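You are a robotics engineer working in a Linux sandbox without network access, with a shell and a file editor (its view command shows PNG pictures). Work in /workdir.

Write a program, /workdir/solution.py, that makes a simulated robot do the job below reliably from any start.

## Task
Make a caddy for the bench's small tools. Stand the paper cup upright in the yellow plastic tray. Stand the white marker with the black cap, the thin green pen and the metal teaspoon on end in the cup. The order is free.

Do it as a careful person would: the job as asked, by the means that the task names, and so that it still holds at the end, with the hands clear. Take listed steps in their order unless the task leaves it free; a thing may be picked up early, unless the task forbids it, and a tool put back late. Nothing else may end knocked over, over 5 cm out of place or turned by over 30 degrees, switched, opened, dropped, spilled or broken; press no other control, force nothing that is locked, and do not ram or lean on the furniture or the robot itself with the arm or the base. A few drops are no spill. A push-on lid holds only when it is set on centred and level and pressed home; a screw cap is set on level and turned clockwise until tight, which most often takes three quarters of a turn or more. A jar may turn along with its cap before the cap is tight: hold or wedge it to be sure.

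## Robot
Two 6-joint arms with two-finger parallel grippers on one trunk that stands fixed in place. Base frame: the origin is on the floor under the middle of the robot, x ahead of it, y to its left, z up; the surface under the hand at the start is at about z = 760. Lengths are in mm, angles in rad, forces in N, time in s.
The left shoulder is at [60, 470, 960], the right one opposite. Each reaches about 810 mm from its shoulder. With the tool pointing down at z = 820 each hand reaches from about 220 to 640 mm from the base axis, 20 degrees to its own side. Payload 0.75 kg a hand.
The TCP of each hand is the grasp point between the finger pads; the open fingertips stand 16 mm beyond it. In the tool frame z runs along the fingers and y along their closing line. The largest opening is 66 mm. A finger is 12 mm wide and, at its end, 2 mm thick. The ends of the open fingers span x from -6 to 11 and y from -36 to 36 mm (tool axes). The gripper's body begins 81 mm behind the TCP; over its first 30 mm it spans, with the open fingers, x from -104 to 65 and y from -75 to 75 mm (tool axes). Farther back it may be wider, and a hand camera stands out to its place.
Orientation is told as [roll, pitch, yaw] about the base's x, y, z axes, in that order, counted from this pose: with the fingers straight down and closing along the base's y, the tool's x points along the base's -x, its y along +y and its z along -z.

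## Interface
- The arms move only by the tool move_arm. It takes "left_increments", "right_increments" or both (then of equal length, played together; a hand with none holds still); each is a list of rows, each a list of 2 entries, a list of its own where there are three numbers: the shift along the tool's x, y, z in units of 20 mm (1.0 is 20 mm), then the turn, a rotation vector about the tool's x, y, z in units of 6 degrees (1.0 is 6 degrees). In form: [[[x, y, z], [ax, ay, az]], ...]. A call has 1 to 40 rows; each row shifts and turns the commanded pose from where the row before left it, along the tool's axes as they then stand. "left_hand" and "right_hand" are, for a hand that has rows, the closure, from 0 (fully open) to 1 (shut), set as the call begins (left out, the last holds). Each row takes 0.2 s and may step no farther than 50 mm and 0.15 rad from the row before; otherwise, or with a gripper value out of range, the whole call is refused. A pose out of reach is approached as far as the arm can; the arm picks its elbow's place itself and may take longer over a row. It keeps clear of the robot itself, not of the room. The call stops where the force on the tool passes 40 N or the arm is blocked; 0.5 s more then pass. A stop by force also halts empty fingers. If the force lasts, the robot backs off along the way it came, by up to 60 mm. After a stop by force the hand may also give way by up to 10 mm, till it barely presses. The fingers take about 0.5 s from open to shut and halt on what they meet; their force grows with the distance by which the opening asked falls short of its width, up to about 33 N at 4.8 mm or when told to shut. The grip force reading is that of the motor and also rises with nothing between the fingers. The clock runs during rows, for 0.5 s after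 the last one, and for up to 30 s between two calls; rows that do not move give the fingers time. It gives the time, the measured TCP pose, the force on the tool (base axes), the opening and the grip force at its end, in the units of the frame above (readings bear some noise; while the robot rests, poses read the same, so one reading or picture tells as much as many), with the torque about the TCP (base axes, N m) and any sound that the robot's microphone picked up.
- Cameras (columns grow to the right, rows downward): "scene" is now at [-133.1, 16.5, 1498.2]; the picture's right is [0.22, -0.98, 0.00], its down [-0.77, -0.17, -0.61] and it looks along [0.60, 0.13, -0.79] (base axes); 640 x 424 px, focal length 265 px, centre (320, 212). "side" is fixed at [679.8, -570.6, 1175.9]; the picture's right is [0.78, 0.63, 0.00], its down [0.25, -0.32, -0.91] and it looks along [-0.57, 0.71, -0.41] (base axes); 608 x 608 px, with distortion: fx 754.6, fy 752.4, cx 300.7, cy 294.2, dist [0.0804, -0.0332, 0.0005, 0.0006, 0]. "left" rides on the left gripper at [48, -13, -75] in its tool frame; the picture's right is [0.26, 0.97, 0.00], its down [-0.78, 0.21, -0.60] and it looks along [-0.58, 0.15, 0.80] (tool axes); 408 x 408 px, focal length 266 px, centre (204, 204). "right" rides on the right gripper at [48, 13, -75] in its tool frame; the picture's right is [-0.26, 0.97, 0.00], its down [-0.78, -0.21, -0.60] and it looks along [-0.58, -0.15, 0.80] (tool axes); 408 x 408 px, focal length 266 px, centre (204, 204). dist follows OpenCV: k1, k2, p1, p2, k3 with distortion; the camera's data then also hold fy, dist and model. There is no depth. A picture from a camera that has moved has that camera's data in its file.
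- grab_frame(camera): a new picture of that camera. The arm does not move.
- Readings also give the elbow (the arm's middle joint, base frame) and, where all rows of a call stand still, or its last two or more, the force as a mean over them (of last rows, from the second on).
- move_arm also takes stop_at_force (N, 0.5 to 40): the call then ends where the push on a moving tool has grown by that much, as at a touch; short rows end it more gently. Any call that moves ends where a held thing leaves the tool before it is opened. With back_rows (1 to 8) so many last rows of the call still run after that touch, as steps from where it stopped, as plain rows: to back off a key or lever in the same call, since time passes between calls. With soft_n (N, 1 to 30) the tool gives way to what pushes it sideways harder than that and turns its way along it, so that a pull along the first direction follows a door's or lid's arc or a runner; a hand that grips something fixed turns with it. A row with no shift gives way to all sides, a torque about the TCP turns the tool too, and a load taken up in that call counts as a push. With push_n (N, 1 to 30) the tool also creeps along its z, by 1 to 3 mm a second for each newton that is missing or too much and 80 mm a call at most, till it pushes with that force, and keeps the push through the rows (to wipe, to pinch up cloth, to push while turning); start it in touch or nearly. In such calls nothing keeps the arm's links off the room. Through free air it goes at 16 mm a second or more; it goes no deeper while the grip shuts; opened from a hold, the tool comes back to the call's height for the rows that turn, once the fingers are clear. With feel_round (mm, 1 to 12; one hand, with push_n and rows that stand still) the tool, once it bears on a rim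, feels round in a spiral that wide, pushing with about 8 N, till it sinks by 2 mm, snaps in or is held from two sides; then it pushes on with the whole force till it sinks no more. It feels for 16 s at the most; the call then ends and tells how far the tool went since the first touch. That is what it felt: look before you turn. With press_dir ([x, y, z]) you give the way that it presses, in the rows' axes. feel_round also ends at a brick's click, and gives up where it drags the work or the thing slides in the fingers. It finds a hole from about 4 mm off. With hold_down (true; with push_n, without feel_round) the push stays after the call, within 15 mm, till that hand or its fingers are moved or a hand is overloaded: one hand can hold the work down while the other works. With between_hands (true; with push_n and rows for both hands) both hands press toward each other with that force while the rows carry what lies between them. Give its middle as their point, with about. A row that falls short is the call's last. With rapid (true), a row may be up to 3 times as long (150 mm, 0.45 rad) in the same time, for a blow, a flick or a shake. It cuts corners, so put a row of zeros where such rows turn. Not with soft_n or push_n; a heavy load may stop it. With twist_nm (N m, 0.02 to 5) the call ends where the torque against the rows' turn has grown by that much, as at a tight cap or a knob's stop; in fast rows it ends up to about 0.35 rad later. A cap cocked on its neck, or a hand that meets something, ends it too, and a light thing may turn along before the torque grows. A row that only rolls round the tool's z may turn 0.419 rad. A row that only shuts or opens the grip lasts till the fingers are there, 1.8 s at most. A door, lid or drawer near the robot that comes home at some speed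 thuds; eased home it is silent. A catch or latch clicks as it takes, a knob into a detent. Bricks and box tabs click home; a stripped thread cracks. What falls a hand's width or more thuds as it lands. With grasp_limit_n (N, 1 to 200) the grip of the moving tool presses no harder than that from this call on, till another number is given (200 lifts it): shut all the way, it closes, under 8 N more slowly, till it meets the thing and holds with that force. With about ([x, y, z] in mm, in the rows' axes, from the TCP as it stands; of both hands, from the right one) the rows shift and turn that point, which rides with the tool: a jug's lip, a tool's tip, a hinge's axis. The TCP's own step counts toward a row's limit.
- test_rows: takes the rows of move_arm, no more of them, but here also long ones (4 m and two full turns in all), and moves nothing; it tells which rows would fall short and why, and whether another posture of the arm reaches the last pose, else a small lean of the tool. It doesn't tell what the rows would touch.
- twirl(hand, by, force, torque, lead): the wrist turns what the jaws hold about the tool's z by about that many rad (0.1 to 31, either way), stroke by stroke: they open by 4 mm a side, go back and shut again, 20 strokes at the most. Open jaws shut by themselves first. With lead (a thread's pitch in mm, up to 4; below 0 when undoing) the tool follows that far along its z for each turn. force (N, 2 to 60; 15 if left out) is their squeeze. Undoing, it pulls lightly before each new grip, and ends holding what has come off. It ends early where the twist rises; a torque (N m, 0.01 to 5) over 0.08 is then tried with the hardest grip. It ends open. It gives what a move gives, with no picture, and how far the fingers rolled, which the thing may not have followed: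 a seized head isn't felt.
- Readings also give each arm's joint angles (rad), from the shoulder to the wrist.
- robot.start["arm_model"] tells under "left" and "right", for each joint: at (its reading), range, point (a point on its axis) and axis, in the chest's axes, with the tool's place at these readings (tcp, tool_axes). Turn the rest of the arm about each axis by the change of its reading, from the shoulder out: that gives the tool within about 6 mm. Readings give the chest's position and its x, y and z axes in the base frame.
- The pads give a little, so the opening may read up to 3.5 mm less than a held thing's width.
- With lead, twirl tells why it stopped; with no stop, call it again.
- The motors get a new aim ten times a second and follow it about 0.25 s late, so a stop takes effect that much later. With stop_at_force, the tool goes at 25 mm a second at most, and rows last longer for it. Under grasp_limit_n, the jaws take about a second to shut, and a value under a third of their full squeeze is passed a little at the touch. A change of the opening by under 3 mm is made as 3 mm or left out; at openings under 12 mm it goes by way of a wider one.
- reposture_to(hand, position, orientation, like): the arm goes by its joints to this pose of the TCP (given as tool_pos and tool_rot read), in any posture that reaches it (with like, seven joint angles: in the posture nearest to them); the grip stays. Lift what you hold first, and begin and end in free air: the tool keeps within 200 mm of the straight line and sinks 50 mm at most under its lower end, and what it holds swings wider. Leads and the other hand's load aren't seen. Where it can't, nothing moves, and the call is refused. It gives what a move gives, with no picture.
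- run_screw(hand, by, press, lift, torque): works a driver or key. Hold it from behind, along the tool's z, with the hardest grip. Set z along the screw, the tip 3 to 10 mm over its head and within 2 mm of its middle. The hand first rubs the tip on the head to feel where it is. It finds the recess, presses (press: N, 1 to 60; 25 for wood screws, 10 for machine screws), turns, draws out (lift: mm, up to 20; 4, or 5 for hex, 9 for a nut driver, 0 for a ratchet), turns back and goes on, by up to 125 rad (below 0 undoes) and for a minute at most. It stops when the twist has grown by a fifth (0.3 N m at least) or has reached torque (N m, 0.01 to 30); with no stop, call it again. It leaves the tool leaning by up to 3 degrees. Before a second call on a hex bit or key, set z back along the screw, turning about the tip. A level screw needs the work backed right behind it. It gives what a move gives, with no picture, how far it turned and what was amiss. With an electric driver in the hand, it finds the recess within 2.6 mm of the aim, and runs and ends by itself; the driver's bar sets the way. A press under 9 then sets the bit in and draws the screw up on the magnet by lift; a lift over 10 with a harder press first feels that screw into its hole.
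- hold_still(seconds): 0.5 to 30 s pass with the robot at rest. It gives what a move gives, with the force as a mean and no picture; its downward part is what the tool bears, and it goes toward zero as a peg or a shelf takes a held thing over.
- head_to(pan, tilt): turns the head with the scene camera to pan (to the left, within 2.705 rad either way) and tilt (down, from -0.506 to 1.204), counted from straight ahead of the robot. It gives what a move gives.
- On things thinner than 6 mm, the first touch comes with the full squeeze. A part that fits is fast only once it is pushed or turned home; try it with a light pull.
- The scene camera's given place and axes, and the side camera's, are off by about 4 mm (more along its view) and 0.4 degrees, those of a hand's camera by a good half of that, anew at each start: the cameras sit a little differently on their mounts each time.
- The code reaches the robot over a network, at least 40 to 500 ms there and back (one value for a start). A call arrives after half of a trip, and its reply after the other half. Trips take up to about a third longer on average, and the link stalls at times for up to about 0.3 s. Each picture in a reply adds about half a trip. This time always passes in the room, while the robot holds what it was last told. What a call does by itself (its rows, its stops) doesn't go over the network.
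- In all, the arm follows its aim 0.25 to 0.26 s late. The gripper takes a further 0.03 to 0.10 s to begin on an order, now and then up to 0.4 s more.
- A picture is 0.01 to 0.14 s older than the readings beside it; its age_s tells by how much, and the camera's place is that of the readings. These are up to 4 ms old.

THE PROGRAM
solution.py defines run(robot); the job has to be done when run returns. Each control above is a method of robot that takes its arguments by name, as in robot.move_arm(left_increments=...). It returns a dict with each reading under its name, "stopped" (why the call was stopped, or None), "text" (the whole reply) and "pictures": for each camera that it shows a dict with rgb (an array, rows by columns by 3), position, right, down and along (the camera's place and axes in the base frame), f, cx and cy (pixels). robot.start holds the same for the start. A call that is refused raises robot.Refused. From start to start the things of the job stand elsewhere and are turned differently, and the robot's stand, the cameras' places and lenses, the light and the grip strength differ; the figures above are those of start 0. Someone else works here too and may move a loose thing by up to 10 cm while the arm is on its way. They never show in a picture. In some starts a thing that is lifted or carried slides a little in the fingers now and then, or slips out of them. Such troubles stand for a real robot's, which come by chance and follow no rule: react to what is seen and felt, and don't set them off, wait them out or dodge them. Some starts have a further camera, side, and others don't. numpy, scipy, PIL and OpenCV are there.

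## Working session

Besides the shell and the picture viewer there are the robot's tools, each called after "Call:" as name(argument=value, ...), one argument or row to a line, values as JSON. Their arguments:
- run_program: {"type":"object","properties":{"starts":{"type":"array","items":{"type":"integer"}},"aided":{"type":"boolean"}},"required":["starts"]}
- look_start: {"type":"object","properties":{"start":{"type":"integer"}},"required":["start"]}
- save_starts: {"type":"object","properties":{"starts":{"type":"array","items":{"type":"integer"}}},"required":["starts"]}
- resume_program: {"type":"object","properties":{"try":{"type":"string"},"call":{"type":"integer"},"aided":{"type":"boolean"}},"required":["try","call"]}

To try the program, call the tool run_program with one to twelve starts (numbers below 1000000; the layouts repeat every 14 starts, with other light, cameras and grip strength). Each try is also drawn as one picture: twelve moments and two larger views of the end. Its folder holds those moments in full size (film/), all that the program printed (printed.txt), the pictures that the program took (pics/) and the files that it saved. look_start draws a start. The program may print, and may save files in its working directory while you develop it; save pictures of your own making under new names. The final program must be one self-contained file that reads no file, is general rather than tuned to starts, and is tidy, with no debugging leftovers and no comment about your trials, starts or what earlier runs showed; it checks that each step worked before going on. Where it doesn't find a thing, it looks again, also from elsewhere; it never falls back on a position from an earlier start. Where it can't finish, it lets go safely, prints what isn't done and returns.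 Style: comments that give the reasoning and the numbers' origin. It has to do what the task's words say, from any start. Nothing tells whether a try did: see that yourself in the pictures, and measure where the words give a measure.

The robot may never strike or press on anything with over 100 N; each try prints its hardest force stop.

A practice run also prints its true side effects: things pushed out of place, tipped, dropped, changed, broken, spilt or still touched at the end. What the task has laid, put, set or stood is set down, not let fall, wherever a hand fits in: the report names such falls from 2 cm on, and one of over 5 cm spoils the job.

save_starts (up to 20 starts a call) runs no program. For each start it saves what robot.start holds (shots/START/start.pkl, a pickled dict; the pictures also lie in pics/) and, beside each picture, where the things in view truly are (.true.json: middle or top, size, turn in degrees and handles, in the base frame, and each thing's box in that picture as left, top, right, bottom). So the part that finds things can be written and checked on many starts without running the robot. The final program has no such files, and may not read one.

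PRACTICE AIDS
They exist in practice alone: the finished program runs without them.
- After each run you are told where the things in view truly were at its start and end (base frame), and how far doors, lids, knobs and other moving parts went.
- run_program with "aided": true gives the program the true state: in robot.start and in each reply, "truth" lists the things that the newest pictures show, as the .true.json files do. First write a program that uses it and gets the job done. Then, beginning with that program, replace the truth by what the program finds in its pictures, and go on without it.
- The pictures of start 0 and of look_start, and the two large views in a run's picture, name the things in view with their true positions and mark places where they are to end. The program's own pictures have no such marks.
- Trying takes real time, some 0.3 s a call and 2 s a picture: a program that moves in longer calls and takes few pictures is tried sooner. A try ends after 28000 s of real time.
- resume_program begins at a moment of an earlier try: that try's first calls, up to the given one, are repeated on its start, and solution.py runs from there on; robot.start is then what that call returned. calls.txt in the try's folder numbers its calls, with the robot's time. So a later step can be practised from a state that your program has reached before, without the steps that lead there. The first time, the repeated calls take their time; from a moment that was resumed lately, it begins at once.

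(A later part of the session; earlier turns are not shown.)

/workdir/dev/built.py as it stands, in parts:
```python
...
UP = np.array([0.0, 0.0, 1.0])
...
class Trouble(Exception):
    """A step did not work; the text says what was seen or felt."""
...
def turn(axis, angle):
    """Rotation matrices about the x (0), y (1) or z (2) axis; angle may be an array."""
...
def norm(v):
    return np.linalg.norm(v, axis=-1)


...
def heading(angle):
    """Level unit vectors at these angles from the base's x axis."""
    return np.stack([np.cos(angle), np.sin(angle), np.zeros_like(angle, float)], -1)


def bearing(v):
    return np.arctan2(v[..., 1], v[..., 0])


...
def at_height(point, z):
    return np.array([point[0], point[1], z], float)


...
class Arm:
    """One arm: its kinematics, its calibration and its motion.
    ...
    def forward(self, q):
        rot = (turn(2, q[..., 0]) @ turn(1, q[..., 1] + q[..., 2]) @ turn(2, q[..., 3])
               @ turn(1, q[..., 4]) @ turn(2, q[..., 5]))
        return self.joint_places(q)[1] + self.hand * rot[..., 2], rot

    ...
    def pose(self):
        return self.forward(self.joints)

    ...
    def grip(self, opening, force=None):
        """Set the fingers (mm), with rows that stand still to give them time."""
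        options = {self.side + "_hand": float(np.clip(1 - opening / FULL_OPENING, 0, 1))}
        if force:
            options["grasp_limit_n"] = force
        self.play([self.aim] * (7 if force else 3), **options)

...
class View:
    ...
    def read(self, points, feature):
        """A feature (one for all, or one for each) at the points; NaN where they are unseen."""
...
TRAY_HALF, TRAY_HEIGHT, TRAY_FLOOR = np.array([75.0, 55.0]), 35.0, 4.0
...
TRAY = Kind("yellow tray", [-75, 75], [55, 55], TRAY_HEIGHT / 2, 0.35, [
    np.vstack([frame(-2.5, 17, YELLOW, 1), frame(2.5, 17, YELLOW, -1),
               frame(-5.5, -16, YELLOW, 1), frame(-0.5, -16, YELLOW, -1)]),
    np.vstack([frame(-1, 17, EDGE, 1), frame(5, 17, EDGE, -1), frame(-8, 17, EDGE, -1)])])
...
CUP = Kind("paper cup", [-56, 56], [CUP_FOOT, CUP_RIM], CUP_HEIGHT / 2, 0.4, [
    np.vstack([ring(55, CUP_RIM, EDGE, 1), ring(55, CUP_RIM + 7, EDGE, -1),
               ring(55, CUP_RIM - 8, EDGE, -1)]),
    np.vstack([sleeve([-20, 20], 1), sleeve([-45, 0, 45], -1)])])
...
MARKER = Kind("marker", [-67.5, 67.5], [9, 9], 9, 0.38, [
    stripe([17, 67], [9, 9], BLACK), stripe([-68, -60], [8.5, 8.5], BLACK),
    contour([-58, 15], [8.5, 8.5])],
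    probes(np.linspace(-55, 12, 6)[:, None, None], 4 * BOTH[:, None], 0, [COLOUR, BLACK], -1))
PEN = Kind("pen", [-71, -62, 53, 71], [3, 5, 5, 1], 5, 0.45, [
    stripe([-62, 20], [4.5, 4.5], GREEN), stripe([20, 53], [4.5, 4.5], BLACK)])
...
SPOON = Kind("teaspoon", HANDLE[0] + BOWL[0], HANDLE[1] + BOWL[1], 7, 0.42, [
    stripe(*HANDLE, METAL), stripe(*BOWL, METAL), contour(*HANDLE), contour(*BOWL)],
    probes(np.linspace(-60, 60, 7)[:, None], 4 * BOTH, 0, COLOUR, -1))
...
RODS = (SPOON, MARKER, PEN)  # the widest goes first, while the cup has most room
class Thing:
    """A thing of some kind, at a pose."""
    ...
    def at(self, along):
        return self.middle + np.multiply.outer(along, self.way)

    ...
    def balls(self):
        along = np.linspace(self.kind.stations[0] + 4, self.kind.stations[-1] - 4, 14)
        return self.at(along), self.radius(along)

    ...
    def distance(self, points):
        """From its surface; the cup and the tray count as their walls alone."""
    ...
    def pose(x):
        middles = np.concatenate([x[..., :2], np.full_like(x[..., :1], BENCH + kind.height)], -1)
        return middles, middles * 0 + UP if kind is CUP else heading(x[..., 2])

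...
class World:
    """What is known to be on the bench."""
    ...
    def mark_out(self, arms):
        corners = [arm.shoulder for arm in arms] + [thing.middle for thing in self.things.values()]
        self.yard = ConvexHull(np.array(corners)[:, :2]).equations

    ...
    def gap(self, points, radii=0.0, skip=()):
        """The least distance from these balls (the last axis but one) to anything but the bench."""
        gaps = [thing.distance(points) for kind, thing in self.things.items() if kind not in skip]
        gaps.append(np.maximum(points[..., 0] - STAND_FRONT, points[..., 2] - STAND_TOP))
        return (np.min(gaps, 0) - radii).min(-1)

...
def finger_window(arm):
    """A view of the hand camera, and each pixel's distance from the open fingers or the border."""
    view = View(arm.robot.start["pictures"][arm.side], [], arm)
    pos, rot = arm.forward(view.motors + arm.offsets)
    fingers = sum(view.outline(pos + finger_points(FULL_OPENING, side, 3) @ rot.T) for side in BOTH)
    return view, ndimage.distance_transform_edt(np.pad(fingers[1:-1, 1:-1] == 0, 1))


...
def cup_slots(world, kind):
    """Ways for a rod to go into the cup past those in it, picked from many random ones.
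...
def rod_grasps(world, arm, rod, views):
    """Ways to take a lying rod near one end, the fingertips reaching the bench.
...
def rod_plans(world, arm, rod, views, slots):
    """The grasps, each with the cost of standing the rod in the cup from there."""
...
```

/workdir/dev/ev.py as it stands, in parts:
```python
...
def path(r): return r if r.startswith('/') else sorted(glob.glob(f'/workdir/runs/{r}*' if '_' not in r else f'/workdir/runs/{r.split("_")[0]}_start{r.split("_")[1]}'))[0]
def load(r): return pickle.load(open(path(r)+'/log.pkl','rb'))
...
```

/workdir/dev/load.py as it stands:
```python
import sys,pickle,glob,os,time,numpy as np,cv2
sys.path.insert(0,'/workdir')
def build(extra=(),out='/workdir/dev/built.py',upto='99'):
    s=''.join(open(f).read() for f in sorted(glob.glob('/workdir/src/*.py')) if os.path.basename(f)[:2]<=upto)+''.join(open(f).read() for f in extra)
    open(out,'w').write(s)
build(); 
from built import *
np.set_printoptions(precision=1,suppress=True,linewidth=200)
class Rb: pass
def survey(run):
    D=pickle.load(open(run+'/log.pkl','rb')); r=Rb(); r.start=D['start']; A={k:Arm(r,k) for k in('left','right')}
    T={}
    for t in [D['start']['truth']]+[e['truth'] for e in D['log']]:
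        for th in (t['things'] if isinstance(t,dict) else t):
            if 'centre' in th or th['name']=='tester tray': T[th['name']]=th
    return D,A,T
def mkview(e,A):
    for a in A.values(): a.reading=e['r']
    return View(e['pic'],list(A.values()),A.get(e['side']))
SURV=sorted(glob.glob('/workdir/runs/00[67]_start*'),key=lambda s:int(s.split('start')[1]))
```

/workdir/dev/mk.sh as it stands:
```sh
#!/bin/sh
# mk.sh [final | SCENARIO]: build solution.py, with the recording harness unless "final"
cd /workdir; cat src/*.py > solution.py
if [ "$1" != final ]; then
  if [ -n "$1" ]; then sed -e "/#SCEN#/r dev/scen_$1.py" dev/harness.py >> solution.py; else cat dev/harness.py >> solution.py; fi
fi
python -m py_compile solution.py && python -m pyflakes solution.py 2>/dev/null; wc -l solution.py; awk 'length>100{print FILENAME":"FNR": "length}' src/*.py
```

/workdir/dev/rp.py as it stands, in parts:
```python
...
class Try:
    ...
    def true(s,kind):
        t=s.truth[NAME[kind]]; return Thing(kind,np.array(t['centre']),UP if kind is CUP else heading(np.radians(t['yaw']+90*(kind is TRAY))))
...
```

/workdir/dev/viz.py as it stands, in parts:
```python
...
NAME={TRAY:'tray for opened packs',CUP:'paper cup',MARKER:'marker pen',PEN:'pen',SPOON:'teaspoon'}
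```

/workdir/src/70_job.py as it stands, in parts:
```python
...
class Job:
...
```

Call:
run_program(
  starts=[31,32],
  aided=true,
)

```text
start 31: the program ran to its end; ended at 660 s after 299 calls; force stops 0; side effects: none; picture: runs/021_start31/film.png
truly, at the start (base frame, mm): paper cup middle [433.0, -62.0, 816.0], turned -100.0 degrees; tester tray top [391.0, 161.0, 764.0], turned -111.0 degrees; marker pen middle [468.0, 424.0, 769.0], turned -146.0 degrees; paper cup top [433.0, -62.0, 765.0], turned -100.0 degrees; pen middle [349.0, 411.0, 765.0], turned -120.0 degrees; teaspoon middle [353.0, -11.0, 767.0], turned 89.0 degrees; tray for opened packs middle [391.0, 161.0, 777.0], turned -111.0 degrees; sponge middle [570.0, 30.0, 776.0]; tasting dish middle [570.0, 250.0, 775.0], turned -90.0 degrees; tasting dish middle [570.0, 150.0, 775.0], turned -90.0 degrees; stock card middle [570.0, 440.0, 760.0], turned -87.0 degrees; microfibre cloth middle [579.0, -199.0, 773.0], its own corners [[589.0, -130.0, 763.0], [658.0, -226.0, 774.0], [585.0, -313.0, 778.0], [465.0, -152.0, 763.0]], 56% lying open; ink pad middle [700.0, 370.0, 768.0], turned -90.0 degrees; rubber stamp middle [700.0, 505.0, 799.0], turned -90.0 degrees
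truly, at the end (base frame, mm): paper cup middle [392.0, 163.0, 820.0], turned -23.0 degrees; tester tray top [391.0, 161.0, 764.0], turned -111.0 degrees; marker pen middle [376.0, 148.0, 836.0], turned -149.0 degrees; paper cup top [392.0, 163.0, 769.0], turned -23.0 degrees; pen middle [394.0, 143.0, 833.0], turned -135.0 degrees; teaspoon middle [395.0, 186.0, 836.0], turned -96.0 degrees
truly, parts that move: relish carton front flap turns from 0 (shut) to 150 (open) degrees: -0 at the start, -0 to -0 on the way, -0 at the end; spray bottle trigger turns from 0 (shut) to 20 (open) degrees: -0 at the start, -0 to -0 on the way, -0 at the end; right stock cupboard door turns from 0 (shut) to 108 (open) degrees: 0 at the start, 0 to 0 on the way, 0 at the end; clear key slides from 0 (shut) to 3 (open) mm: -0 at the start, -0 to -0 on the way, -0 at the end; power switch slides from 0 (shut) to 10 (open) mm: 10 at the start, 10 to 10 on the way, 10 at the end; print key slides from 0 (shut) to 3 (open) mm: -0 at the start, -0 to -0 on the way, -0 at the end; left stock cupboard door turns from 0 (shut) to 108 (open) degrees: 0 at the start, 0 to 0 on the way, 0 at the end
the yellow tray is not where it was expected
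fake: held badly
the paper cup is not where it was expected
cpu 30

start 32: the program ran to its end; ended at 678 s after 287 calls; force stops 0; side effects: none; picture: runs/021_start32/film.png
truly, at the start (base frame, mm): paper cup middle [399.0, -114.0, 816.0], turned 162.0 degrees; tester tray top [360.0, 42.0, 764.0], turned -89.0 degrees; marker pen middle [414.0, 191.0, 769.0], turned -72.0 degrees; paper cup top [399.0, -114.0, 765.0], turned 162.0 degrees; pen middle [326.0, 297.0, 765.0], turned -175.0 degrees; teaspoon middle [320.0, -212.0, 767.0], turned 9.0 degrees; sponge middle [520.0, -120.0, 776.0]; tray for opened packs middle [360.0, 42.0, 777.0], turned -89.0 degrees; stock card middle [520.0, 290.0, 760.0], turned -87.0 degrees; tasting dish middle [520.0, 100.0, 775.0], turned -90.0 degrees; microfibre cloth middle [529.0, -349.0, 773.0], its own corners [[539.0, -280.0, 763.0], [608.0, -376.0, 774.0], [535.0, -463.0, 778.0], [415.0, -302.0, 763.0]], 56% lying open; tasting dish middle [520.0, 0.0, 775.0], turned -90.0 degrees; ink pad middle [650.0, 220.0, 768.0], turned -90.0 degrees; rubber stamp middle [650.0, 355.0, 799.0], turned -90.0 degrees; relish carton front flap middle [772.0, -85.0, 909.0], turned to -0.0 degrees (shut 0.0, open 150.0)
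truly, at the end (base frame, mm): paper cup middle [358.0, 43.0, 820.0], turned -134.0 degrees; tester tray top [360.0, 42.0, 764.0], turned -89.0 degrees; marker pen middle [374.0, 20.0, 837.0], turned 110.0 degrees; paper cup top [358.0, 43.0, 769.0], turned -134.0 degrees; pen middle [356.0, 35.0, 831.0], turned 77.0 degrees; teaspoon middle [340.0, 35.0, 835.0], turned 14.0 degrees; mint dip lid middle [537.0, 842.0, 858.0], turned -58.0 degrees; mint dip jar middle [537.0, 842.0, 814.0], turned -58.0 degrees
truly, parts that move: relish carton front flap turns from 0 (shut) to 150 (open) degrees: -0 at the start, -0 to -0 on the way, -0 at the end; clear key slides from 0 (shut) to 3 (open) mm: -0 at the start, -0 to -0 on the way, -0 at the end; print key slides from 0 (shut) to 3 (open) mm: -0 at the start, -0 to -0 on the way, -0 at the end; check scale tare button slides from 0 (shut) to 2 (open) mm: -0 at the start, -0 to -0 on the way, -0 at the end
the yellow tray is not where it was expected
fake: held badly
the paper cup is not where it was expected
cpu 30
```

```bash
cd /workdir; cat > dev/scen_b.py <<'E'
# faked slips: cup at the top of its lift, spoon and pen in the carry, marker over the cup
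_once = set(); JOB = []
def once(k):
    if k in _once: return False
    _once.add(k); return True
_init = Job.__init__
def init(self, robot): _init(self, robot); JOB.append(self)
Job.__init__ = init
_follow = Arm.follow
def follow(self, path, learn=True):
    job = JOB[0]; kind = job.load and job.load.kind
    share = {CUP: 1.0, SPOON: 0.3, MARKER: 1.0, PEN: 0.55}.get(kind)
    if kind and (kind is CUP or norm(self.forward(path[-1])[0] - self.pose[0]) > 150) and once(kind):
        _follow(self, path[:max(1, int(share * len(path)))], False)
        self.grip(self.opening + 10); self.grip(0)
        raise Trouble('fake slip of the ' + kind.name)
    return _follow(self, path, learn)
Arm.follow = follow
E
sh dev/mk.sh b
```

```text
1913 solution.py
```

Call:
run_program(
  starts=[33,34,35,36],
  aided=true,
)

```text
start 33: the program ran to its end; ended at 566 s after 276 calls; force stops 0; side effects: none; picture: runs/022_start33/film.png
truly, at the start (base frame, mm): paper cup middle [426.0, 26.0, 816.0], turned 7.0 degrees; tester tray top [401.0, 179.0, 764.0], turned 78.0 degrees; marker pen middle [451.0, 326.0, 769.0], turned -2.0 degrees; paper cup top [426.0, 26.0, 765.0], turned 7.0 degrees; pen middle [319.0, 455.0, 765.0], turned 139.0 degrees; teaspoon middle [295.0, -56.0, 767.0], turned 101.0 degrees; tray for opened packs middle [401.0, 179.0, 777.0], turned 78.0 degrees; sponge middle [570.0, 30.0, 776.0]; tasting dish middle [570.0, 150.0, 775.0], turned -90.0 degrees; tasting dish middle [570.0, 250.0, 775.0], turned -90.0 degrees; stock card middle [570.0, 440.0, 760.0], turned -87.0 degrees; microfibre cloth middle [579.0, -199.0, 773.0], its own corners [[589.0, -130.0, 763.0], [658.0, -226.0, 774.0], [585.0, -313.0, 778.0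], [465.0, -152.0, 763.0]], 56% lying open; ink pad middle [700.0, 370.0, 768.0], turned -90.0 degrees
truly, at the end (base frame, mm): paper cup middle [406.0, 179.0, 820.0], turned -122.0 degrees; tester tray top [401.0, 180.0, 764.0], turned 77.0 degrees; marker pen middle [408.0, 168.0, 833.0], turned -112.0 degrees; paper cup top [406.0, 179.0, 769.0], turned -122.0 degrees; pen middle [388.0, 177.0, 834.0], turned -111.0 degrees; teaspoon middle [385.0, 167.0, 836.0], turned 40.0 degrees
truly, parts that move: relish carton front flap turns from 0 (shut) to 150 (open) degrees: -0 at the start, -0 to -0 on the way, -0 at the end; clear key slides from 0 (shut) to 3 (open) mm: -0 at the start, -0 to -0 on the way, -0 at the end; print key slides from 0 (shut) to 3 (open) mm: -0 at the start, -0 to -0 on the way, -0 at the end; spray bottle trigger turns from 0 (shut) to 20 (open) degrees: -0 at the start, -0 to -0 on the way, -0 at the end; right stock cupboard door turns from 0 (shut) to 108 (open) degrees: 0 at the start, 0 to 0 on the way, 0 at the end; check scale tare button slides from 0 (shut) to 2 (open) mm: -0 at the start, -0 to -0 on the way, -0 at the end; left stock cupboard door turns from 0 (shut) to 108 (open) degrees: 0 at the start, 0 to 0 on the way, 0 at the end
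fake slip of the paper cup
fake slip of the teaspoon
fake slip of the marker
fake slip of the pen
cpu 32

start 34: the program ran to its end; ended at 543 s after 277 calls; force stops 0; side effects: none; picture: runs/022_start34/film.png
truly, at the start (base frame, mm): paper cup middle [437.0, 69.0, 816.0], turned -82.0 degrees; tester tray top [430.0, 200.0, 764.0], turned -90.0 degrees; marker pen middle [418.0, 433.0, 769.0], turned -114.0 degrees; paper cup top [437.0, 69.0, 765.0], turned -82.0 degrees; pen middle [385.0, 288.0, 765.0], turned -174.0 degrees; teaspoon middle [313.0, -93.0, 767.0], turned -3.0 degrees; sponge middle [570.0, 30.0, 776.0]; tray for opened packs middle [430.0, 200.0, 777.0], turned -90.0 degrees; stock card middle [570.0, 440.0, 760.0], turned -87.0 degrees; tasting dish middle [570.0, 150.0, 775.0], turned -90.0 degrees; tasting dish middle [570.0, 250.0, 775.0], turned -90.0 degrees; microfibre cloth middle [579.0, -199.0, 773.0], its own corners [[589.0, -130.0, 763.0], [658.0, -226.0, 774.0], [585.0, -313.0, 778.0], [465.0, -152.0, 763.0]], 56% lying open; ink pad middle [700.0, 370.0, 768.0], turned -90.0 degrees; rubber stamp middle [700.0, 505.0, 799.0], turned -90.0 degrees
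truly, at the end (base frame, mm): paper cup middle [430.0, 199.0, 820.0], turned -16.0 degrees; tester tray top [430.0, 200.0, 764.0], turned -90.0 degrees; marker pen middle [417.0, 199.0, 833.0], turned 155.0 degrees; paper cup top [430.0, 199.0, 769.0], turned -16.0 degrees; pen middle [459.0, 211.0, 839.0], turned -154.0 degrees; teaspoon middle [428.0, 229.0, 838.0], turned -106.0 degrees
truly, parts that move: relish carton front flap turns from 0 (shut) to 150 (open) degrees: -0 at the start, -0 to -0 on the way, -0 at the end; relish carton back flap turns from 0 (shut) to 150 (open) degrees: -0 at the start, -0 to -0 on the way, -0 at the end; right stock cupboard door turns from 0 (shut) to 108 (open) degrees: 0 at the start, 0 to 0 on the way, 0 at the end; check scale tare button slides from 0 (shut) to 2 (open) mm: -0 at the start, -0 to -0 on the way, -0 at the end; clear key slides from 0 (shut) to 3 (open) mm: -0 at the start, -0 to -0 on the way, -0 at the end; print key slides from 0 (shut) to 3 (open) mm: -0 at the start, -0 to -0 on the way, -0 at the end; left stock cupboard door turns from 0 (shut) to 108 (open) degrees: 0 at the start, 0 to 0 on the way, 0 at the end
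fake slip of the paper cup
fake slip of the teaspoon
fake slip of the marker
fake slip of the pen
no free way for the left arm
cpu 30

start 35: the program ran to its end; ended at 492 s after 228 calls; force stops 0; side effects: none; picture: runs/022_start35/film.png
truly, at the start (base frame, mm): paper cup middle [351.0, 117.0, 816.0], turned 97.0 degrees; tester tray top [380.0, 250.0, 764.0], turned -90.0 degrees; marker pen middle [319.0, 468.0, 769.0], turned -4.0 degrees; paper cup top [351.0, 117.0, 765.0], turned 97.0 degrees; pen middle [353.0, 521.0, 765.0], turned 6.0 degrees; teaspoon middle [245.0, 82.0, 767.0], turned -115.0 degrees; stock card middle [520.0, 490.0, 760.0], turned -87.0 degrees; tray for opened packs middle [380.0, 250.0, 777.0], turned -90.0 degrees; tasting dish middle [520.0, 300.0, 775.0], turned -90.0 degrees; sponge middle [520.0, 80.0, 776.0]; microfibre cloth middle [529.0, -149.0, 773.0], its own corners [[539.0, -80.0, 763.0], [608.0, -176.0, 774.0], [535.0, -263.0, 778.0], [415.0, -102.0, 763.0]], 56% lying open; ink pad middle [650.0, 420.0, 768.0], turned -90.0 degrees; rubber stamp middle [650.0, 555.0, 799.0], turned -90.0 degrees; tasting dish middle [520.0, 200.0, 775.0], turned -90.0 degrees
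truly, at the end (base frame, mm): paper cup middle [377.0, 252.0, 820.0], turned 51.0 degrees; tester tray top [380.0, 250.0, 764.0], turned -90.0 degrees; marker pen middle [371.0, 235.0, 835.0], turned -103.0 degrees; paper cup top [377.0, 252.0, 769.0], turned 51.0 degrees; pen middle [357.0, 238.0, 836.0], turned 79.0 degrees; teaspoon middle [343.0, 118.0, 768.0], turned -57.0 degrees
truly, parts that move: clear key slides from 0 (shut) to 3 (open) mm: -0 at the start, -0 to -0 on the way, -0 at the end; print key slides from 0 (shut) to 3 (open) mm: -0 at the start, -0 to -0 on the way, -0 at the end; relish carton front flap turns from 0 (shut) to 150 (open) degrees: -0 at the start, -0 to -0 on the way, -0 at the end; label printer hood turns from 0 (shut) to 100 (open) degrees: -0 at the start, -0 to -0 on the way, -0 at the end; relish carton back flap turns from 0 (shut) to 150 (open) degrees: -0 at the start, -0 to -0 on the way, -0 at the end
fake slip of the paper cup
fake slip of the teaspoon
there is no way to take the teaspoon to its place
there is no way to take the teaspoon to its place
there is no way to take the teaspoon to its place
there is no way to take the teaspoon to its place
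there is no way to take the teaspoon to its place
there is no way to take the teaspoon to its place
fake slip of the marker
fake slip of the pen
Not done: the teaspoon was not seen in its place.
cpu 29

start 36: the program ran to its end; ended at 586 s after 317 calls; force stops 0; side effects: none; picture: runs/022_start36/film.png
truly, at the start (base frame, mm): paper cup middle [445.0, 16.0, 816.0], turned -92.0 degrees; tester tray top [415.0, 204.0, 764.0], turned 116.0 degrees; marker pen middle [455.0, 382.0, 769.0], turned -158.0 degrees; paper cup top [445.0, 16.0, 765.0], turned -92.0 degrees; pen middle [414.0, 316.0, 765.0], turned -177.0 degrees; teaspoon middle [310.0, 46.0, 767.0], turned 8.0 degrees; tray for opened packs middle [415.0, 204.0, 777.0], turned 116.0 degrees; stock card middle [570.0, 440.0, 760.0], turned -87.0 degrees; sponge middle [570.0, 30.0, 776.0]; tasting dish middle [570.0, 250.0, 775.0], turned -90.0 degrees; tasting dish middle [570.0, 150.0, 775.0], turned -90.0 degrees; microfibre cloth middle [579.0, -199.0, 773.0], its own corners [[589.0, -130.0, 763.0], [658.0, -226.0, 774.0], [585.0, -313.0, 778.0], [465.0, -152.0, 763.0]], 56% lying open; ink pad middle [700.0, 370.0, 768.0], turned -90.0 degrees; rubber stamp middle [700.0, 505.0, 799.0], turned -90.0 degrees
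truly, at the end (base frame, mm): paper cup middle [413.0, 206.0, 820.0], turned -8.0 degrees; marker pen middle [405.0, 214.0, 833.0], turned 163.0 degrees; pen middle [407.0, 191.0, 838.0], turned 78.0 degrees; teaspoon middle [404.0, 185.0, 834.0], turned 114.0 degrees
truly, parts that move: relish carton front flap turns from 0 (shut) to 150 (open) degrees: -0 at the start, -0 to -0 on the way, -0 at the end; clear key slides from 0 (shut) to 3 (open) mm: -0 at the start, -0 to -0 on the way, -0 at the end; print key slides from 0 (shut) to 3 (open) mm: -0 at the start, -0 to -0 on the way, -0 at the end; spray bottle trigger turns from 0 (shut) to 20 (open) degrees: -0 at the start, -0 to -0 on the way, -0 at the end; right stock cupboard door turns from 0 (shut) to 108 (open) degrees: 0 at the start, 0 to 0 on the way, 0 at the end; left stock cupboard door turns from 0 (shut) to 108 (open) degrees: 0 at the start, 0 to 0 on the way, 0 at the end
fake slip of the paper cup
stopped in row 8 (left hand): the held thing left the tool
fake slip of the teaspoon
fake slip of the marker
fake slip of the pen
the pen is not seen in the cup
cpu 36
```

```bash
cd /workdir/dev
cat > moves.py <<'E'
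"""moves.py GLOB: things that moved on the bench while no hand held anything"""
import ev,glob,sys,numpy as np
for f in sorted(glob.glob('/workdir/runs/'+sys.argv[1])):
    try: D=ev.load(f)
    except Exception: continue
    last={}; load=None; out={}; cool=0
    for e in D['ev']:
        if 'state' in e:
            if load and not e['state'].get('load'): cool=4
            load=e['state'].get('load')
        if 'n' in e:
            cool-=1
            for k,t in e['truth'].items():
                v=np.r_[t['centre'],t['yaw']]
                if k in last and not load and cool<0 and abs(v-last[k])[:2].max()>6 and v[2]<820 and abs(v[2]-last[k][2])<4: out.setdefault(k,[last[k],v,e['n']])[1]=v
                last[k]=v
    for k,(a,b,n) in out.items(): print(f[14:],n,k[:8],a[:2],'shift',(b-a)[:2],round(np.linalg.norm((b-a)[:2])),'turn',(b[3]-a[3]+180)%360-180)
E
python moves.py '0[12][0-9]_*' | head -40; ls ../shots/0/pics; python - <<'E'
import json;d=json.load(open('/workdir/shots/0/pics/000_scene.true.json'));print(str(d)[:500])
E
```

```text
011_start10 84 teaspoon [676. 294.] shift [-6.  9.] 11 turn -6.0
011_start13 103 marker p [498. 182.] shift [-38.  56.] 68 turn 2.0
011_start13 155 pen [312. 231.] shift [20.  7.] 21 turn 3.0
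011_start6 75 teaspoon [313. -93.] shift [ 34. -85.] 92 turn 2.0
011_start6 96 marker p [418. 434.] shift [16. -8.] 18 turn 0.0
012_start3 53 paper cu [432. -61.] shift [-10.   6.] 12 turn -13.0
012_start3 145 pen [349. 411.] shift [-55. -39.] 67 turn 1.0
013_start10 146 marker p [529. 759.] shift [  4. -81.] 81 turn 12.0
013_start8 72 teaspoon [310.  46.] shift [  8. -80.] 80 turn 3.0
014_start11 71 teaspoon [287. -32.] shift [-25. -62.] 67 turn -1.0
014_start12 69 teaspoon [ 327. -195.] shift [14. 54.] 56 turn 7.0
014_start15 77 teaspoon [291. -23.] shift [40. 91.] 99 turn -2.0
014_start16 45 paper cu [ 542. -178.] shift [-39.  48.] 62 turn 2.0
015_start24 122 pen [460. 627.] shift [ 6. 53.] 53 turn 0.0
015_start25 48 paper cu [386.  60.] shift [-60.  -6.] 60 turn 1.0
017_start29 46 paper cu [410.   0.] shift [13. 82.] 83 turn 0.0
017_start30 44 paper cu [ 542. -178.] shift [-51.  22.] 56 turn 0.0
020_start31 56 paper cu [432. -61.] shift [-3. 10.] 10 turn -1.0
021_start31 59 paper cu [430. -60.] shift [-9.  0.] 9 turn -12.0
022_start33 45 paper cu [426.  26.] shift [-65. -76.] 100 turn -1.0
022_start34 44 paper cu [437.  69.] shift [-89. -17.] 91 turn 3.0
000_left.json
000_left.png
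000_left.true.json
000_right.json
000_right.png
000_right.true.json
000_scene.json
000_scene.png
000_scene.true.json
000_side.json
000_side.png
000_side.true.json
{'time_s': 0.0, 'things': [{'name': 'paper cup', 'centre': [390.0, -163.0, 816.0], 'size': [90.0, 88.0, 112.0], 'yaw': 26.0, 'tilt': 0, 'foot_top_z': [760.0, 872.0], 'box': [400, 203, 435, 243]}, {'name': 'tester tray', 'top': [380.0, 50.0, 764.0], 'size': [104.0, 144.0], 'yaw': -90.0}, {'name': 'marker pen', 'centre': [370.0, 143.0, 769.0], 'size': [135.0, 20.0, 18.0], 'yaw': -4.0, 'tilt': 0, 'foot_top_z': [760.0, 778.0], 'box': [308, 205, 325, 239]}, {'name': 'paper cup', 'top': [390.0, -163.0
```

```bash
cd /workdir/dev; cat > t_mc.py <<'E'
"""t_mc.py: rods shifted toward the tray by the co-worker: is there a plan?"""
from viz import *
import json,multiprocessing as mp
def layout(n):
    st=pickle.load(open(f'/workdir/shots/{n}/start.pkl','rb')); rb=Rb(); rb.start=st; T={}
    for f in glob.glob(f'/workdir/shots/{n}/pics/*.true.json'):
        for t in json.load(open(f))['things']:
            if 'centre' in t: T[t['name']]=t
    A=[Arm(rb,s) for s in('left','right')]
    for a in A: a.read_joints=lambda a=a:a.parked
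    w=World(); w.eye=np.array(st['pictures']['scene']['position'])
    for k in NAME:
        if NAME[k] not in T: continue
        t=T[NAME[k]]; w.things[k]=Thing(k,np.array(t['centre']),UP if k is CUP else heading(np.radians(t['yaw']+90*(k is TRAY))))
    w.mark_out(A); w.things[CUP]=Thing(CUP,at_height(w.things[TRAY].middle,820),UP)
    return A,w
def one(n):
    A,w=layout(n); out=[]; rng=np.random.default_rng(n)
    for kind in [k for k in RODS if k in w.things and k.name[0] in sys.argv[1]]:
        home=w.things[kind]; slots=cup_slots(w,kind); tot=0; bad=[]; worst=0; tt=0
        for a in np.arange(16)*np.pi/8:
            rod=Thing(kind,home.middle+rng.uniform(50,100)*heading(a),home.way); m,r=rod.balls()
            loc=(m-w.things[TRAY].middle)@turn(2,bearing(w.things[TRAY].way))
            if w.gap(m,r,(kind,))<8 or m[:,0].min()<195 or (abs(loc[:,:2])<TRAY_HALF).all(1).any(): continue
            tot+=1; w.things[kind]=rod; t0=time.time()
            c=min([p.cost for arm in A for p in rod_plans(w,arm,rod,[],slots)],default=np.inf); tt=max(tt,time.time()-t0)
            if not np.isfinite(c): bad.append((rod.middle[:2].round().tolist(),int(norm((rod.at(-55)-w.things[CUP].middle)[:2]))))
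            else: worst=max(worst,c)
        w.things[kind]=home; out.append(f'{n} {kind.name[:3]} {len(bad)}/{tot} worst {worst:.0f} {tt:.0f}s {bad}')
    return '\n'.join(out)
if __name__=='__main__':
    with mp.Pool(2) as p: print('\n'.join(p.map(one,range(14))))
E
OMP_NUM_THREADS=1 OPENBLAS_NUM_THREADS=1 timeout 560 python t_mc.py tmp 2>&1 | tail -45
```

```text
multiprocessing.pool.RemoteTraceback: 
"""
Traceback (most recent call last):
  File "/workdir/dev/t_mc.py", line 18, in one
    A,w=layout(n); out=[]; rng=np.random.default_rng(n)
        ~~~~~~^^^
  File "/workdir/dev/t_mc.py", line 15, in layout
    w.mark_out(A); w.things[CUP]=Thing(CUP,at_height(w.things[TRAY].middle,820),UP)
                                                     ~~~~~~~~^^^^^^
KeyError: <built.Kind object at 0x7f82fe738050>
"""

The above exception was the direct cause of the following exception:

Traceback (most recent call last):
  File "/workdir/dev/t_mc.py", line 32, in <module>
    with mp.Pool(2) as p: print('\n'.join(p.map(one,range(14))))
                                          ~~~~~^^^^^^^^^^^^^^^
KeyError: <built.Kind object at 0x7f82fe815130>
```

```bash
cd /workdir/dev; python - <<'E'
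s=open('t_mc.py').read()
s=s.replace("""            if 'centre' in t: T[t['name']]=t
""","""            if 'centre' in t: T[t['name']]=t
            if t['name']=='tester tray': T.setdefault(NAME[TRAY],dict(centre=t['top'][:2]+[777.],yaw=t['yaw']))
""").replace("for f in glob.glob(f'/workdir/shots/{n}/pics/*.true.json'):","for f in glob.glob(f'/workdir/shots/{n}/pics/*.true.json')+glob.glob(f'/workdir/shots/{n+14}/pics/*.true.json'):")
s=s.replace("[],slots)","[V],slots)").replace("    A,w=layout(n); out=[]","    A,w=layout(n); V=finger_window(A[0])[0]; out=[]")
open('t_mc.py','w').write(s)
E
OMP_NUM_THREADS=1 OPENBLAS_NUM_THREADS=1 timeout 560 python t_mc.py tmp 2>&1 | tail -45
```

```text
0 tea 3/8 worst 16 0s [([288.0, -21.0], 94), ([270.0, -11.0], 110), ([214.0, 30.0], 170)]
0 mar 1/8 worst 17 0s [([463.0, 143.0], 100)]
0 pen 0/11 worst 15 0s []
1 tea 0/16 worst 28 0s []
1 mar 0/11 worst 14 0s []
1 pen 0/8 worst 15 0s []
2 tea 0/16 worst 16 0s []
2 mar 1/15 worst 22 0s [([584.0, 179.0], 255)]
2 pen 0/15 worst 17 0s []
3 tea 0/12 worst 18 0s []
3 mar 0/11 worst 13 0s []
3 pen 0/11 worst 14 0s []
4 tea 0/12 worst 16 0s []
4 mar 1/8 worst 17 0s [([503.0, 228.0], 269)]
4 pen 0/10 worst 13 0s []
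5 tea 0/15 worst 21 0s []
5 mar 1/12 worst 14 0s [([511.0, 266.0], 104)]
5 pen 0/13 worst 13 0s []
6 tea 0/13 worst 43 0s []
6 mar 0/14 worst 13 0s []
6 pen 0/7 worst 20 0s []
7 tea 1/7 worst 21 0s [([333.0, 118.0], 85)]
7 mar 0/10 worst 17 0s []
7 pen 0/12 worst 19 0s []
8 tea 0/10 worst 17 0s []
8 mar 0/10 worst 13 0s []
8 pen 0/5 worst 12 0s []
9 tea 0/14 worst 22 0s []
9 mar 0/10 worst 19 0s []
9 pen 1/13 worst 18 0s [([271.0, 416.0], 248)]
10 tea 2/16 worst 20 0s [([773.0, 295.0], 293), ([764.0, 258.0], 322)]
10 mar 1/14 worst 28 0s [([570.0, 718.0], 171)]
10 pen 0/9 worst 10 0s []
11 tea 1/15 worst 19 0s [([212.0, -63.0], 278)]
11 mar 0/8 worst 13 0s []
11 pen 0/12 worst 13 0s []
12 tea 4/14 worst 21 0s [([415.0, -162.0], 268), ([349.0, -257.0], 335), ([375.0, -249.0], 333), ([392.0, -227.0], 317)]
12 mar 0/12 worst 20 0s []
12 pen 0/7 worst 14 0s []
13 tea 2/9 worst 15 0s [([208.0, -67.0], 260), ([212.0, -105.0], 276)]
13 mar 0/13 worst 18 0s []
13 pen 0/12 worst 12 0s []
```

```bash
cd /workdir/dev; cat > /tmp/f.py <<'E'
import sys; sys.path.insert(0,'/workdir/dev')
from t_mc import *
C=[(0,SPOON,288,-21),(0,SPOON,214,30),(0,MARKER,463,143),(2,MARKER,584,179),(4,MARKER,503,228),(5,MARKER,511,266),(9,PEN,271,416),(10,SPOON,773,295),(10,MARKER,570,718),(11,SPOON,212,-63),(12,SPOON,415,-162),(12,SPOON,349,-257),(13,SPOON,208,-67)]
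for n,kind,x,y in C:
    A,w=layout(n); V=finger_window(A[0])[0]; home=w.things[kind]; slots=cup_slots(w,kind)
    rod=w.things[kind]=Thing(kind,np.array([x,y,home.middle[2]]),home.way)
    print(n,kind.name,(x,y),'home',home.middle[:2],'yaw',np.degrees(bearing(home.way)).round(),'cup',w.things[CUP].middle[:2],[(a.side[0],len(rod_grasps(w,a,rod,[V]))) for a in A],{k.name[:3]:int(t.distance(rod.balls()[0]).min()) for k,t in w.things.items() if k is not kind})
E
python /tmp/f.py
```

```text
0 teaspoon (288, -21) home [251. -58.] yaw -89.0 cup [380.  50.] [('l', 0), ('r', 0)] {'yel': 17, 'pap': 62, 'mar': 96, 'pen': 167}
0 teaspoon (214, 30) home [251. -58.] yaw -89.0 cup [380.  50.] [('l', 0), ('r', 0)] {'yel': 89, 'pap': 135, 'mar': 102, 'pen': 120}
0 marker (463, 143) home [370. 143.] yaw -4.0 cup [380.  50.] [('l', 0), ('r', 0)] {'yel': 36, 'pap': 68, 'pen': 140, 'tea': 200}
2 marker (584, 179) home [497. 215.] yaw -122.0 cup [515. -10.] [('l', 0), ('r', 0)] {'yel': 64, 'pap': 109, 'pen': 182, 'tea': 368}
4 marker (503, 228) home [414. 191.] yaw -72.0 cup [360.  42.] [('l', 0), ('r', 0)] {'yel': 86, 'pap': 174, 'pen': 87, 'tea': 390}
5 marker (511, 266) home [451. 326.] yaw -2.0 cup [401. 179.] [('l', 0), ('r', 0)] {'yel': 41, 'pap': 69, 'pen': 158, 'tea': 303}
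9 pen (271, 416) home [334. 479.] yaw 18.0 cup [394. 223.] [('l', 0), ('r', 0)] {'yel': 94, 'pap': 191, 'mar': 18, 'tea': 337}
10 teaspoon (773, 295) home [675. 295.] yaw -42.0 cup [587. 587.] [('l', 0), ('r', 0)] {'yel': 217, 'pap': 252, 'mar': 437, 'pen': 345}
10 marker (570, 718) home [529. 759.] yaw -135.0 cup [587. 587.] [('l', 0), ('r', 0)] {'yel': 49, 'pap': 75, 'pen': 55, 'tea': 344}
11 teaspoon (212, -63) home [287. -32.] yaw -83.0 cup [375. 213.] [('l', 0), ('r', 0)] {'yel': 132, 'pap': 240, 'mar': 386, 'pen': 460}
12 teaspoon (415, -162) home [ 325. -199.] yaw 152.0 cup [329.  45.] [('l', 0), ('r', 0)] {'yel': 119, 'pap': 147, 'mar': 326, 'pen': 252}
12 teaspoon (349, -257) home [ 325. -199.] yaw 152.0 cup [329.  45.] [('l', 0), ('r', 0)] {'yel': 217, 'pap': 243, 'mar': 437, 'pen': 349}
13 teaspoon (208, -67) home [304. -67.] yaw 81.0 cup [430.   0.] [('l', 0), ('r', 0)] {'yel': 136, 'pap': 181, 'mar': 297, 'pen': 202}
```

```bash
cd /workdir; ls; ls dev src; wc -l src/*.py; cat dev/mk.sh; cat /tmp/f.py; cat dev/t_mc.py
```

```text
__pycache__
dev
pics
runs
shots
solution.py
src
start0
v
dev:
ba.py
ba2.py
built.py
cal_0123456789.pkl
cupsheet.py
ev.py
exp1.py
exp2.py
exp3.py
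fitoff.py
grip.py
harness.py
inhand.py
ins.py
ins2.py
kin0.py
lag.py
load.py
mk.sh
moves.py
old_sift_calib.py
rp.py
scen_a.py
scen_b.py
sil.pkl
t_aim.py
t_cal.py
t_cal2.py
t_conf.py
t_crop.py
t_det.py
t_det2.py
t_det3.py
t_feat.py
t_fing.py
t_fing2.py
t_headchk.py
t_held.py
t_incup.py
t_incup2.py
t_m.py
t_m2.py
t_mc.py
t_mos.py
t_plan.py
t_show.py
t_slots.py
t_tray.py
touch.py
truecam.py
viz.py

src:
10_base.py
20_arm.py
30_view.py
50_things.py
55_calib.py
60_plan.py
70_job.py
  104 src/10_base.py
  258 src/20_arm.py
  180 src/30_view.py
  388 src/50_things.py
   67 src/55_calib.py
  333 src/60_plan.py
  505 src/70_job.py
 1835 total
#!/bin/sh
# mk.sh [final | SCENARIO]: build solution.py, with the recording harness unless "final"
cd /workdir; cat src/*.py > solution.py
if [ "$1" != final ]; then
  if [ -n "$1" ]; then sed -e "/#SCEN#/r dev/scen_$1.py" dev/harness.py >> solution.py; else cat dev/harness.py >> solution.py; fi
fi
python -m py_compile solution.py && python -m pyflakes solution.py 2>/dev/null; wc -l solution.py; awk 'length>100{print FILENAME":"FNR": "length}' src/*.py
import sys; sys.path.insert(0,'/workdir/dev')
from t_mc import *
C=[(0,SPOON,288,-21),(0,SPOON,214,30),(0,MARKER,463,143),(2,MARKER,584,179),(4,MARKER,503,228),(5,MARKER,511,266),(9,PEN,271,416),(10,SPOON,773,295),(10,MARKER,570,718),(11,SPOON,212,-63),(12,SPOON,415,-162),(12,SPOON,349,-257),(13,SPOON,208,-67)]
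for n,kind,x,y in C:
    A,w=layout(n); V=finger_window(A[0])[0]; home=w.things[kind]; slots=cup_slots(w,kind)
    rod=w.things[kind]=Thing(kind,np.array([x,y,home.middle[2]]),home.way)
    print(n,kind.name,(x,y),'home',home.middle[:2],'yaw',np.degrees(bearing(home.way)).round(),'cup',w.things[CUP].middle[:2],[(a.side[0],len(rod_grasps(w,a,rod,[V]))) for a in A],{k.name[:3]:int(t.distance(rod.balls()[0]).min()) for k,t in w.things.items() if k is not kind})
"""t_mc.py: rods shifted toward the tray by the co-worker: is there a plan?"""
from viz import *
import json,multiprocessing as mp
def layout(n):
    st=pickle.load(open(f'/workdir/shots/{n}/start.pkl','rb')); rb=Rb(); rb.start=st; T={}
    for f in glob.glob(f'/workdir/shots/{n}/pics/*.true.json')+glob.glob(f'/workdir/shots/{n+14}/pics/*.true.json'):
        for t in json.load(open(f))['things']:
            if 'centre' in t: T[t['name']]=t
            if t['name']=='tester tray': T.setdefault(NAME[TRAY],dict(centre=t['top'][:2]+[777.],yaw=t['yaw']))
    A=[Arm(rb,s) for s in('left','right')]
    for a in A: a.read_joints=lambda a=a:a.parked
    w=World(); w.eye=np.array(st['pictures']['scene']['position'])
    for k in NAME:
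        if NAME[k] not in T: continue
        t=T[NAME[k]]; w.things[k]=Thing(k,np.array(t['centre']),UP if k is CUP else heading(np.radians(t['yaw']+90*(k is TRAY))))
    w.mark_out(A); w.things[CUP]=Thing(CUP,at_height(w.things[TRAY].middle,820),UP)
    return A,w
def one(n):
    A,w=layout(n); V=finger_window(A[0])[0]; out=[]; rng=np.random.default_rng(n)
    for kind in [k for k in RODS if k in w.things and k.name[0] in sys.argv[1]]:
        home=w.things[kind]; slots=cup_slots(w,kind); tot=0; bad=[]; worst=0; tt=0
        for a in np.arange(16)*np.pi/8:
            rod=Thing(kind,home.middle+rng.uniform(50,100)*heading(a),home.way); m,r=rod.balls()
            loc=(m-w.things[TRAY].middle)@turn(2,bearing(w.things[TRAY].way))
            if w.gap(m,r,(kind,))<8 or m[:,0].min()<195 or (abs(loc[:,:2])<TRAY_HALF).all(1).any(): continue
            tot+=1; w.things[kind]=rod; t0=time.time()
            c=min([p.cost for arm in A for p in rod_plans(w,arm,rod,[V],slots)],default=np.inf); tt=max(tt,time.time()-t0)
            if not np.isfinite(c): bad.append((rod.middle[:2].round().tolist(),int(norm((rod.at(-55)-w.things[CUP].middle)[:2]))))
            else: worst=max(worst,c)
        w.things[kind]=home; out.append(f'{n} {kind.name[:3]} {len(bad)}/{tot} worst {worst:.0f} {tt:.0f}s {bad}')
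    return '\n'.join(out)
if __name__=='__main__':
    with mp.Pool(2) as p: print('\n'.join(p.map(one,range(14))))
```

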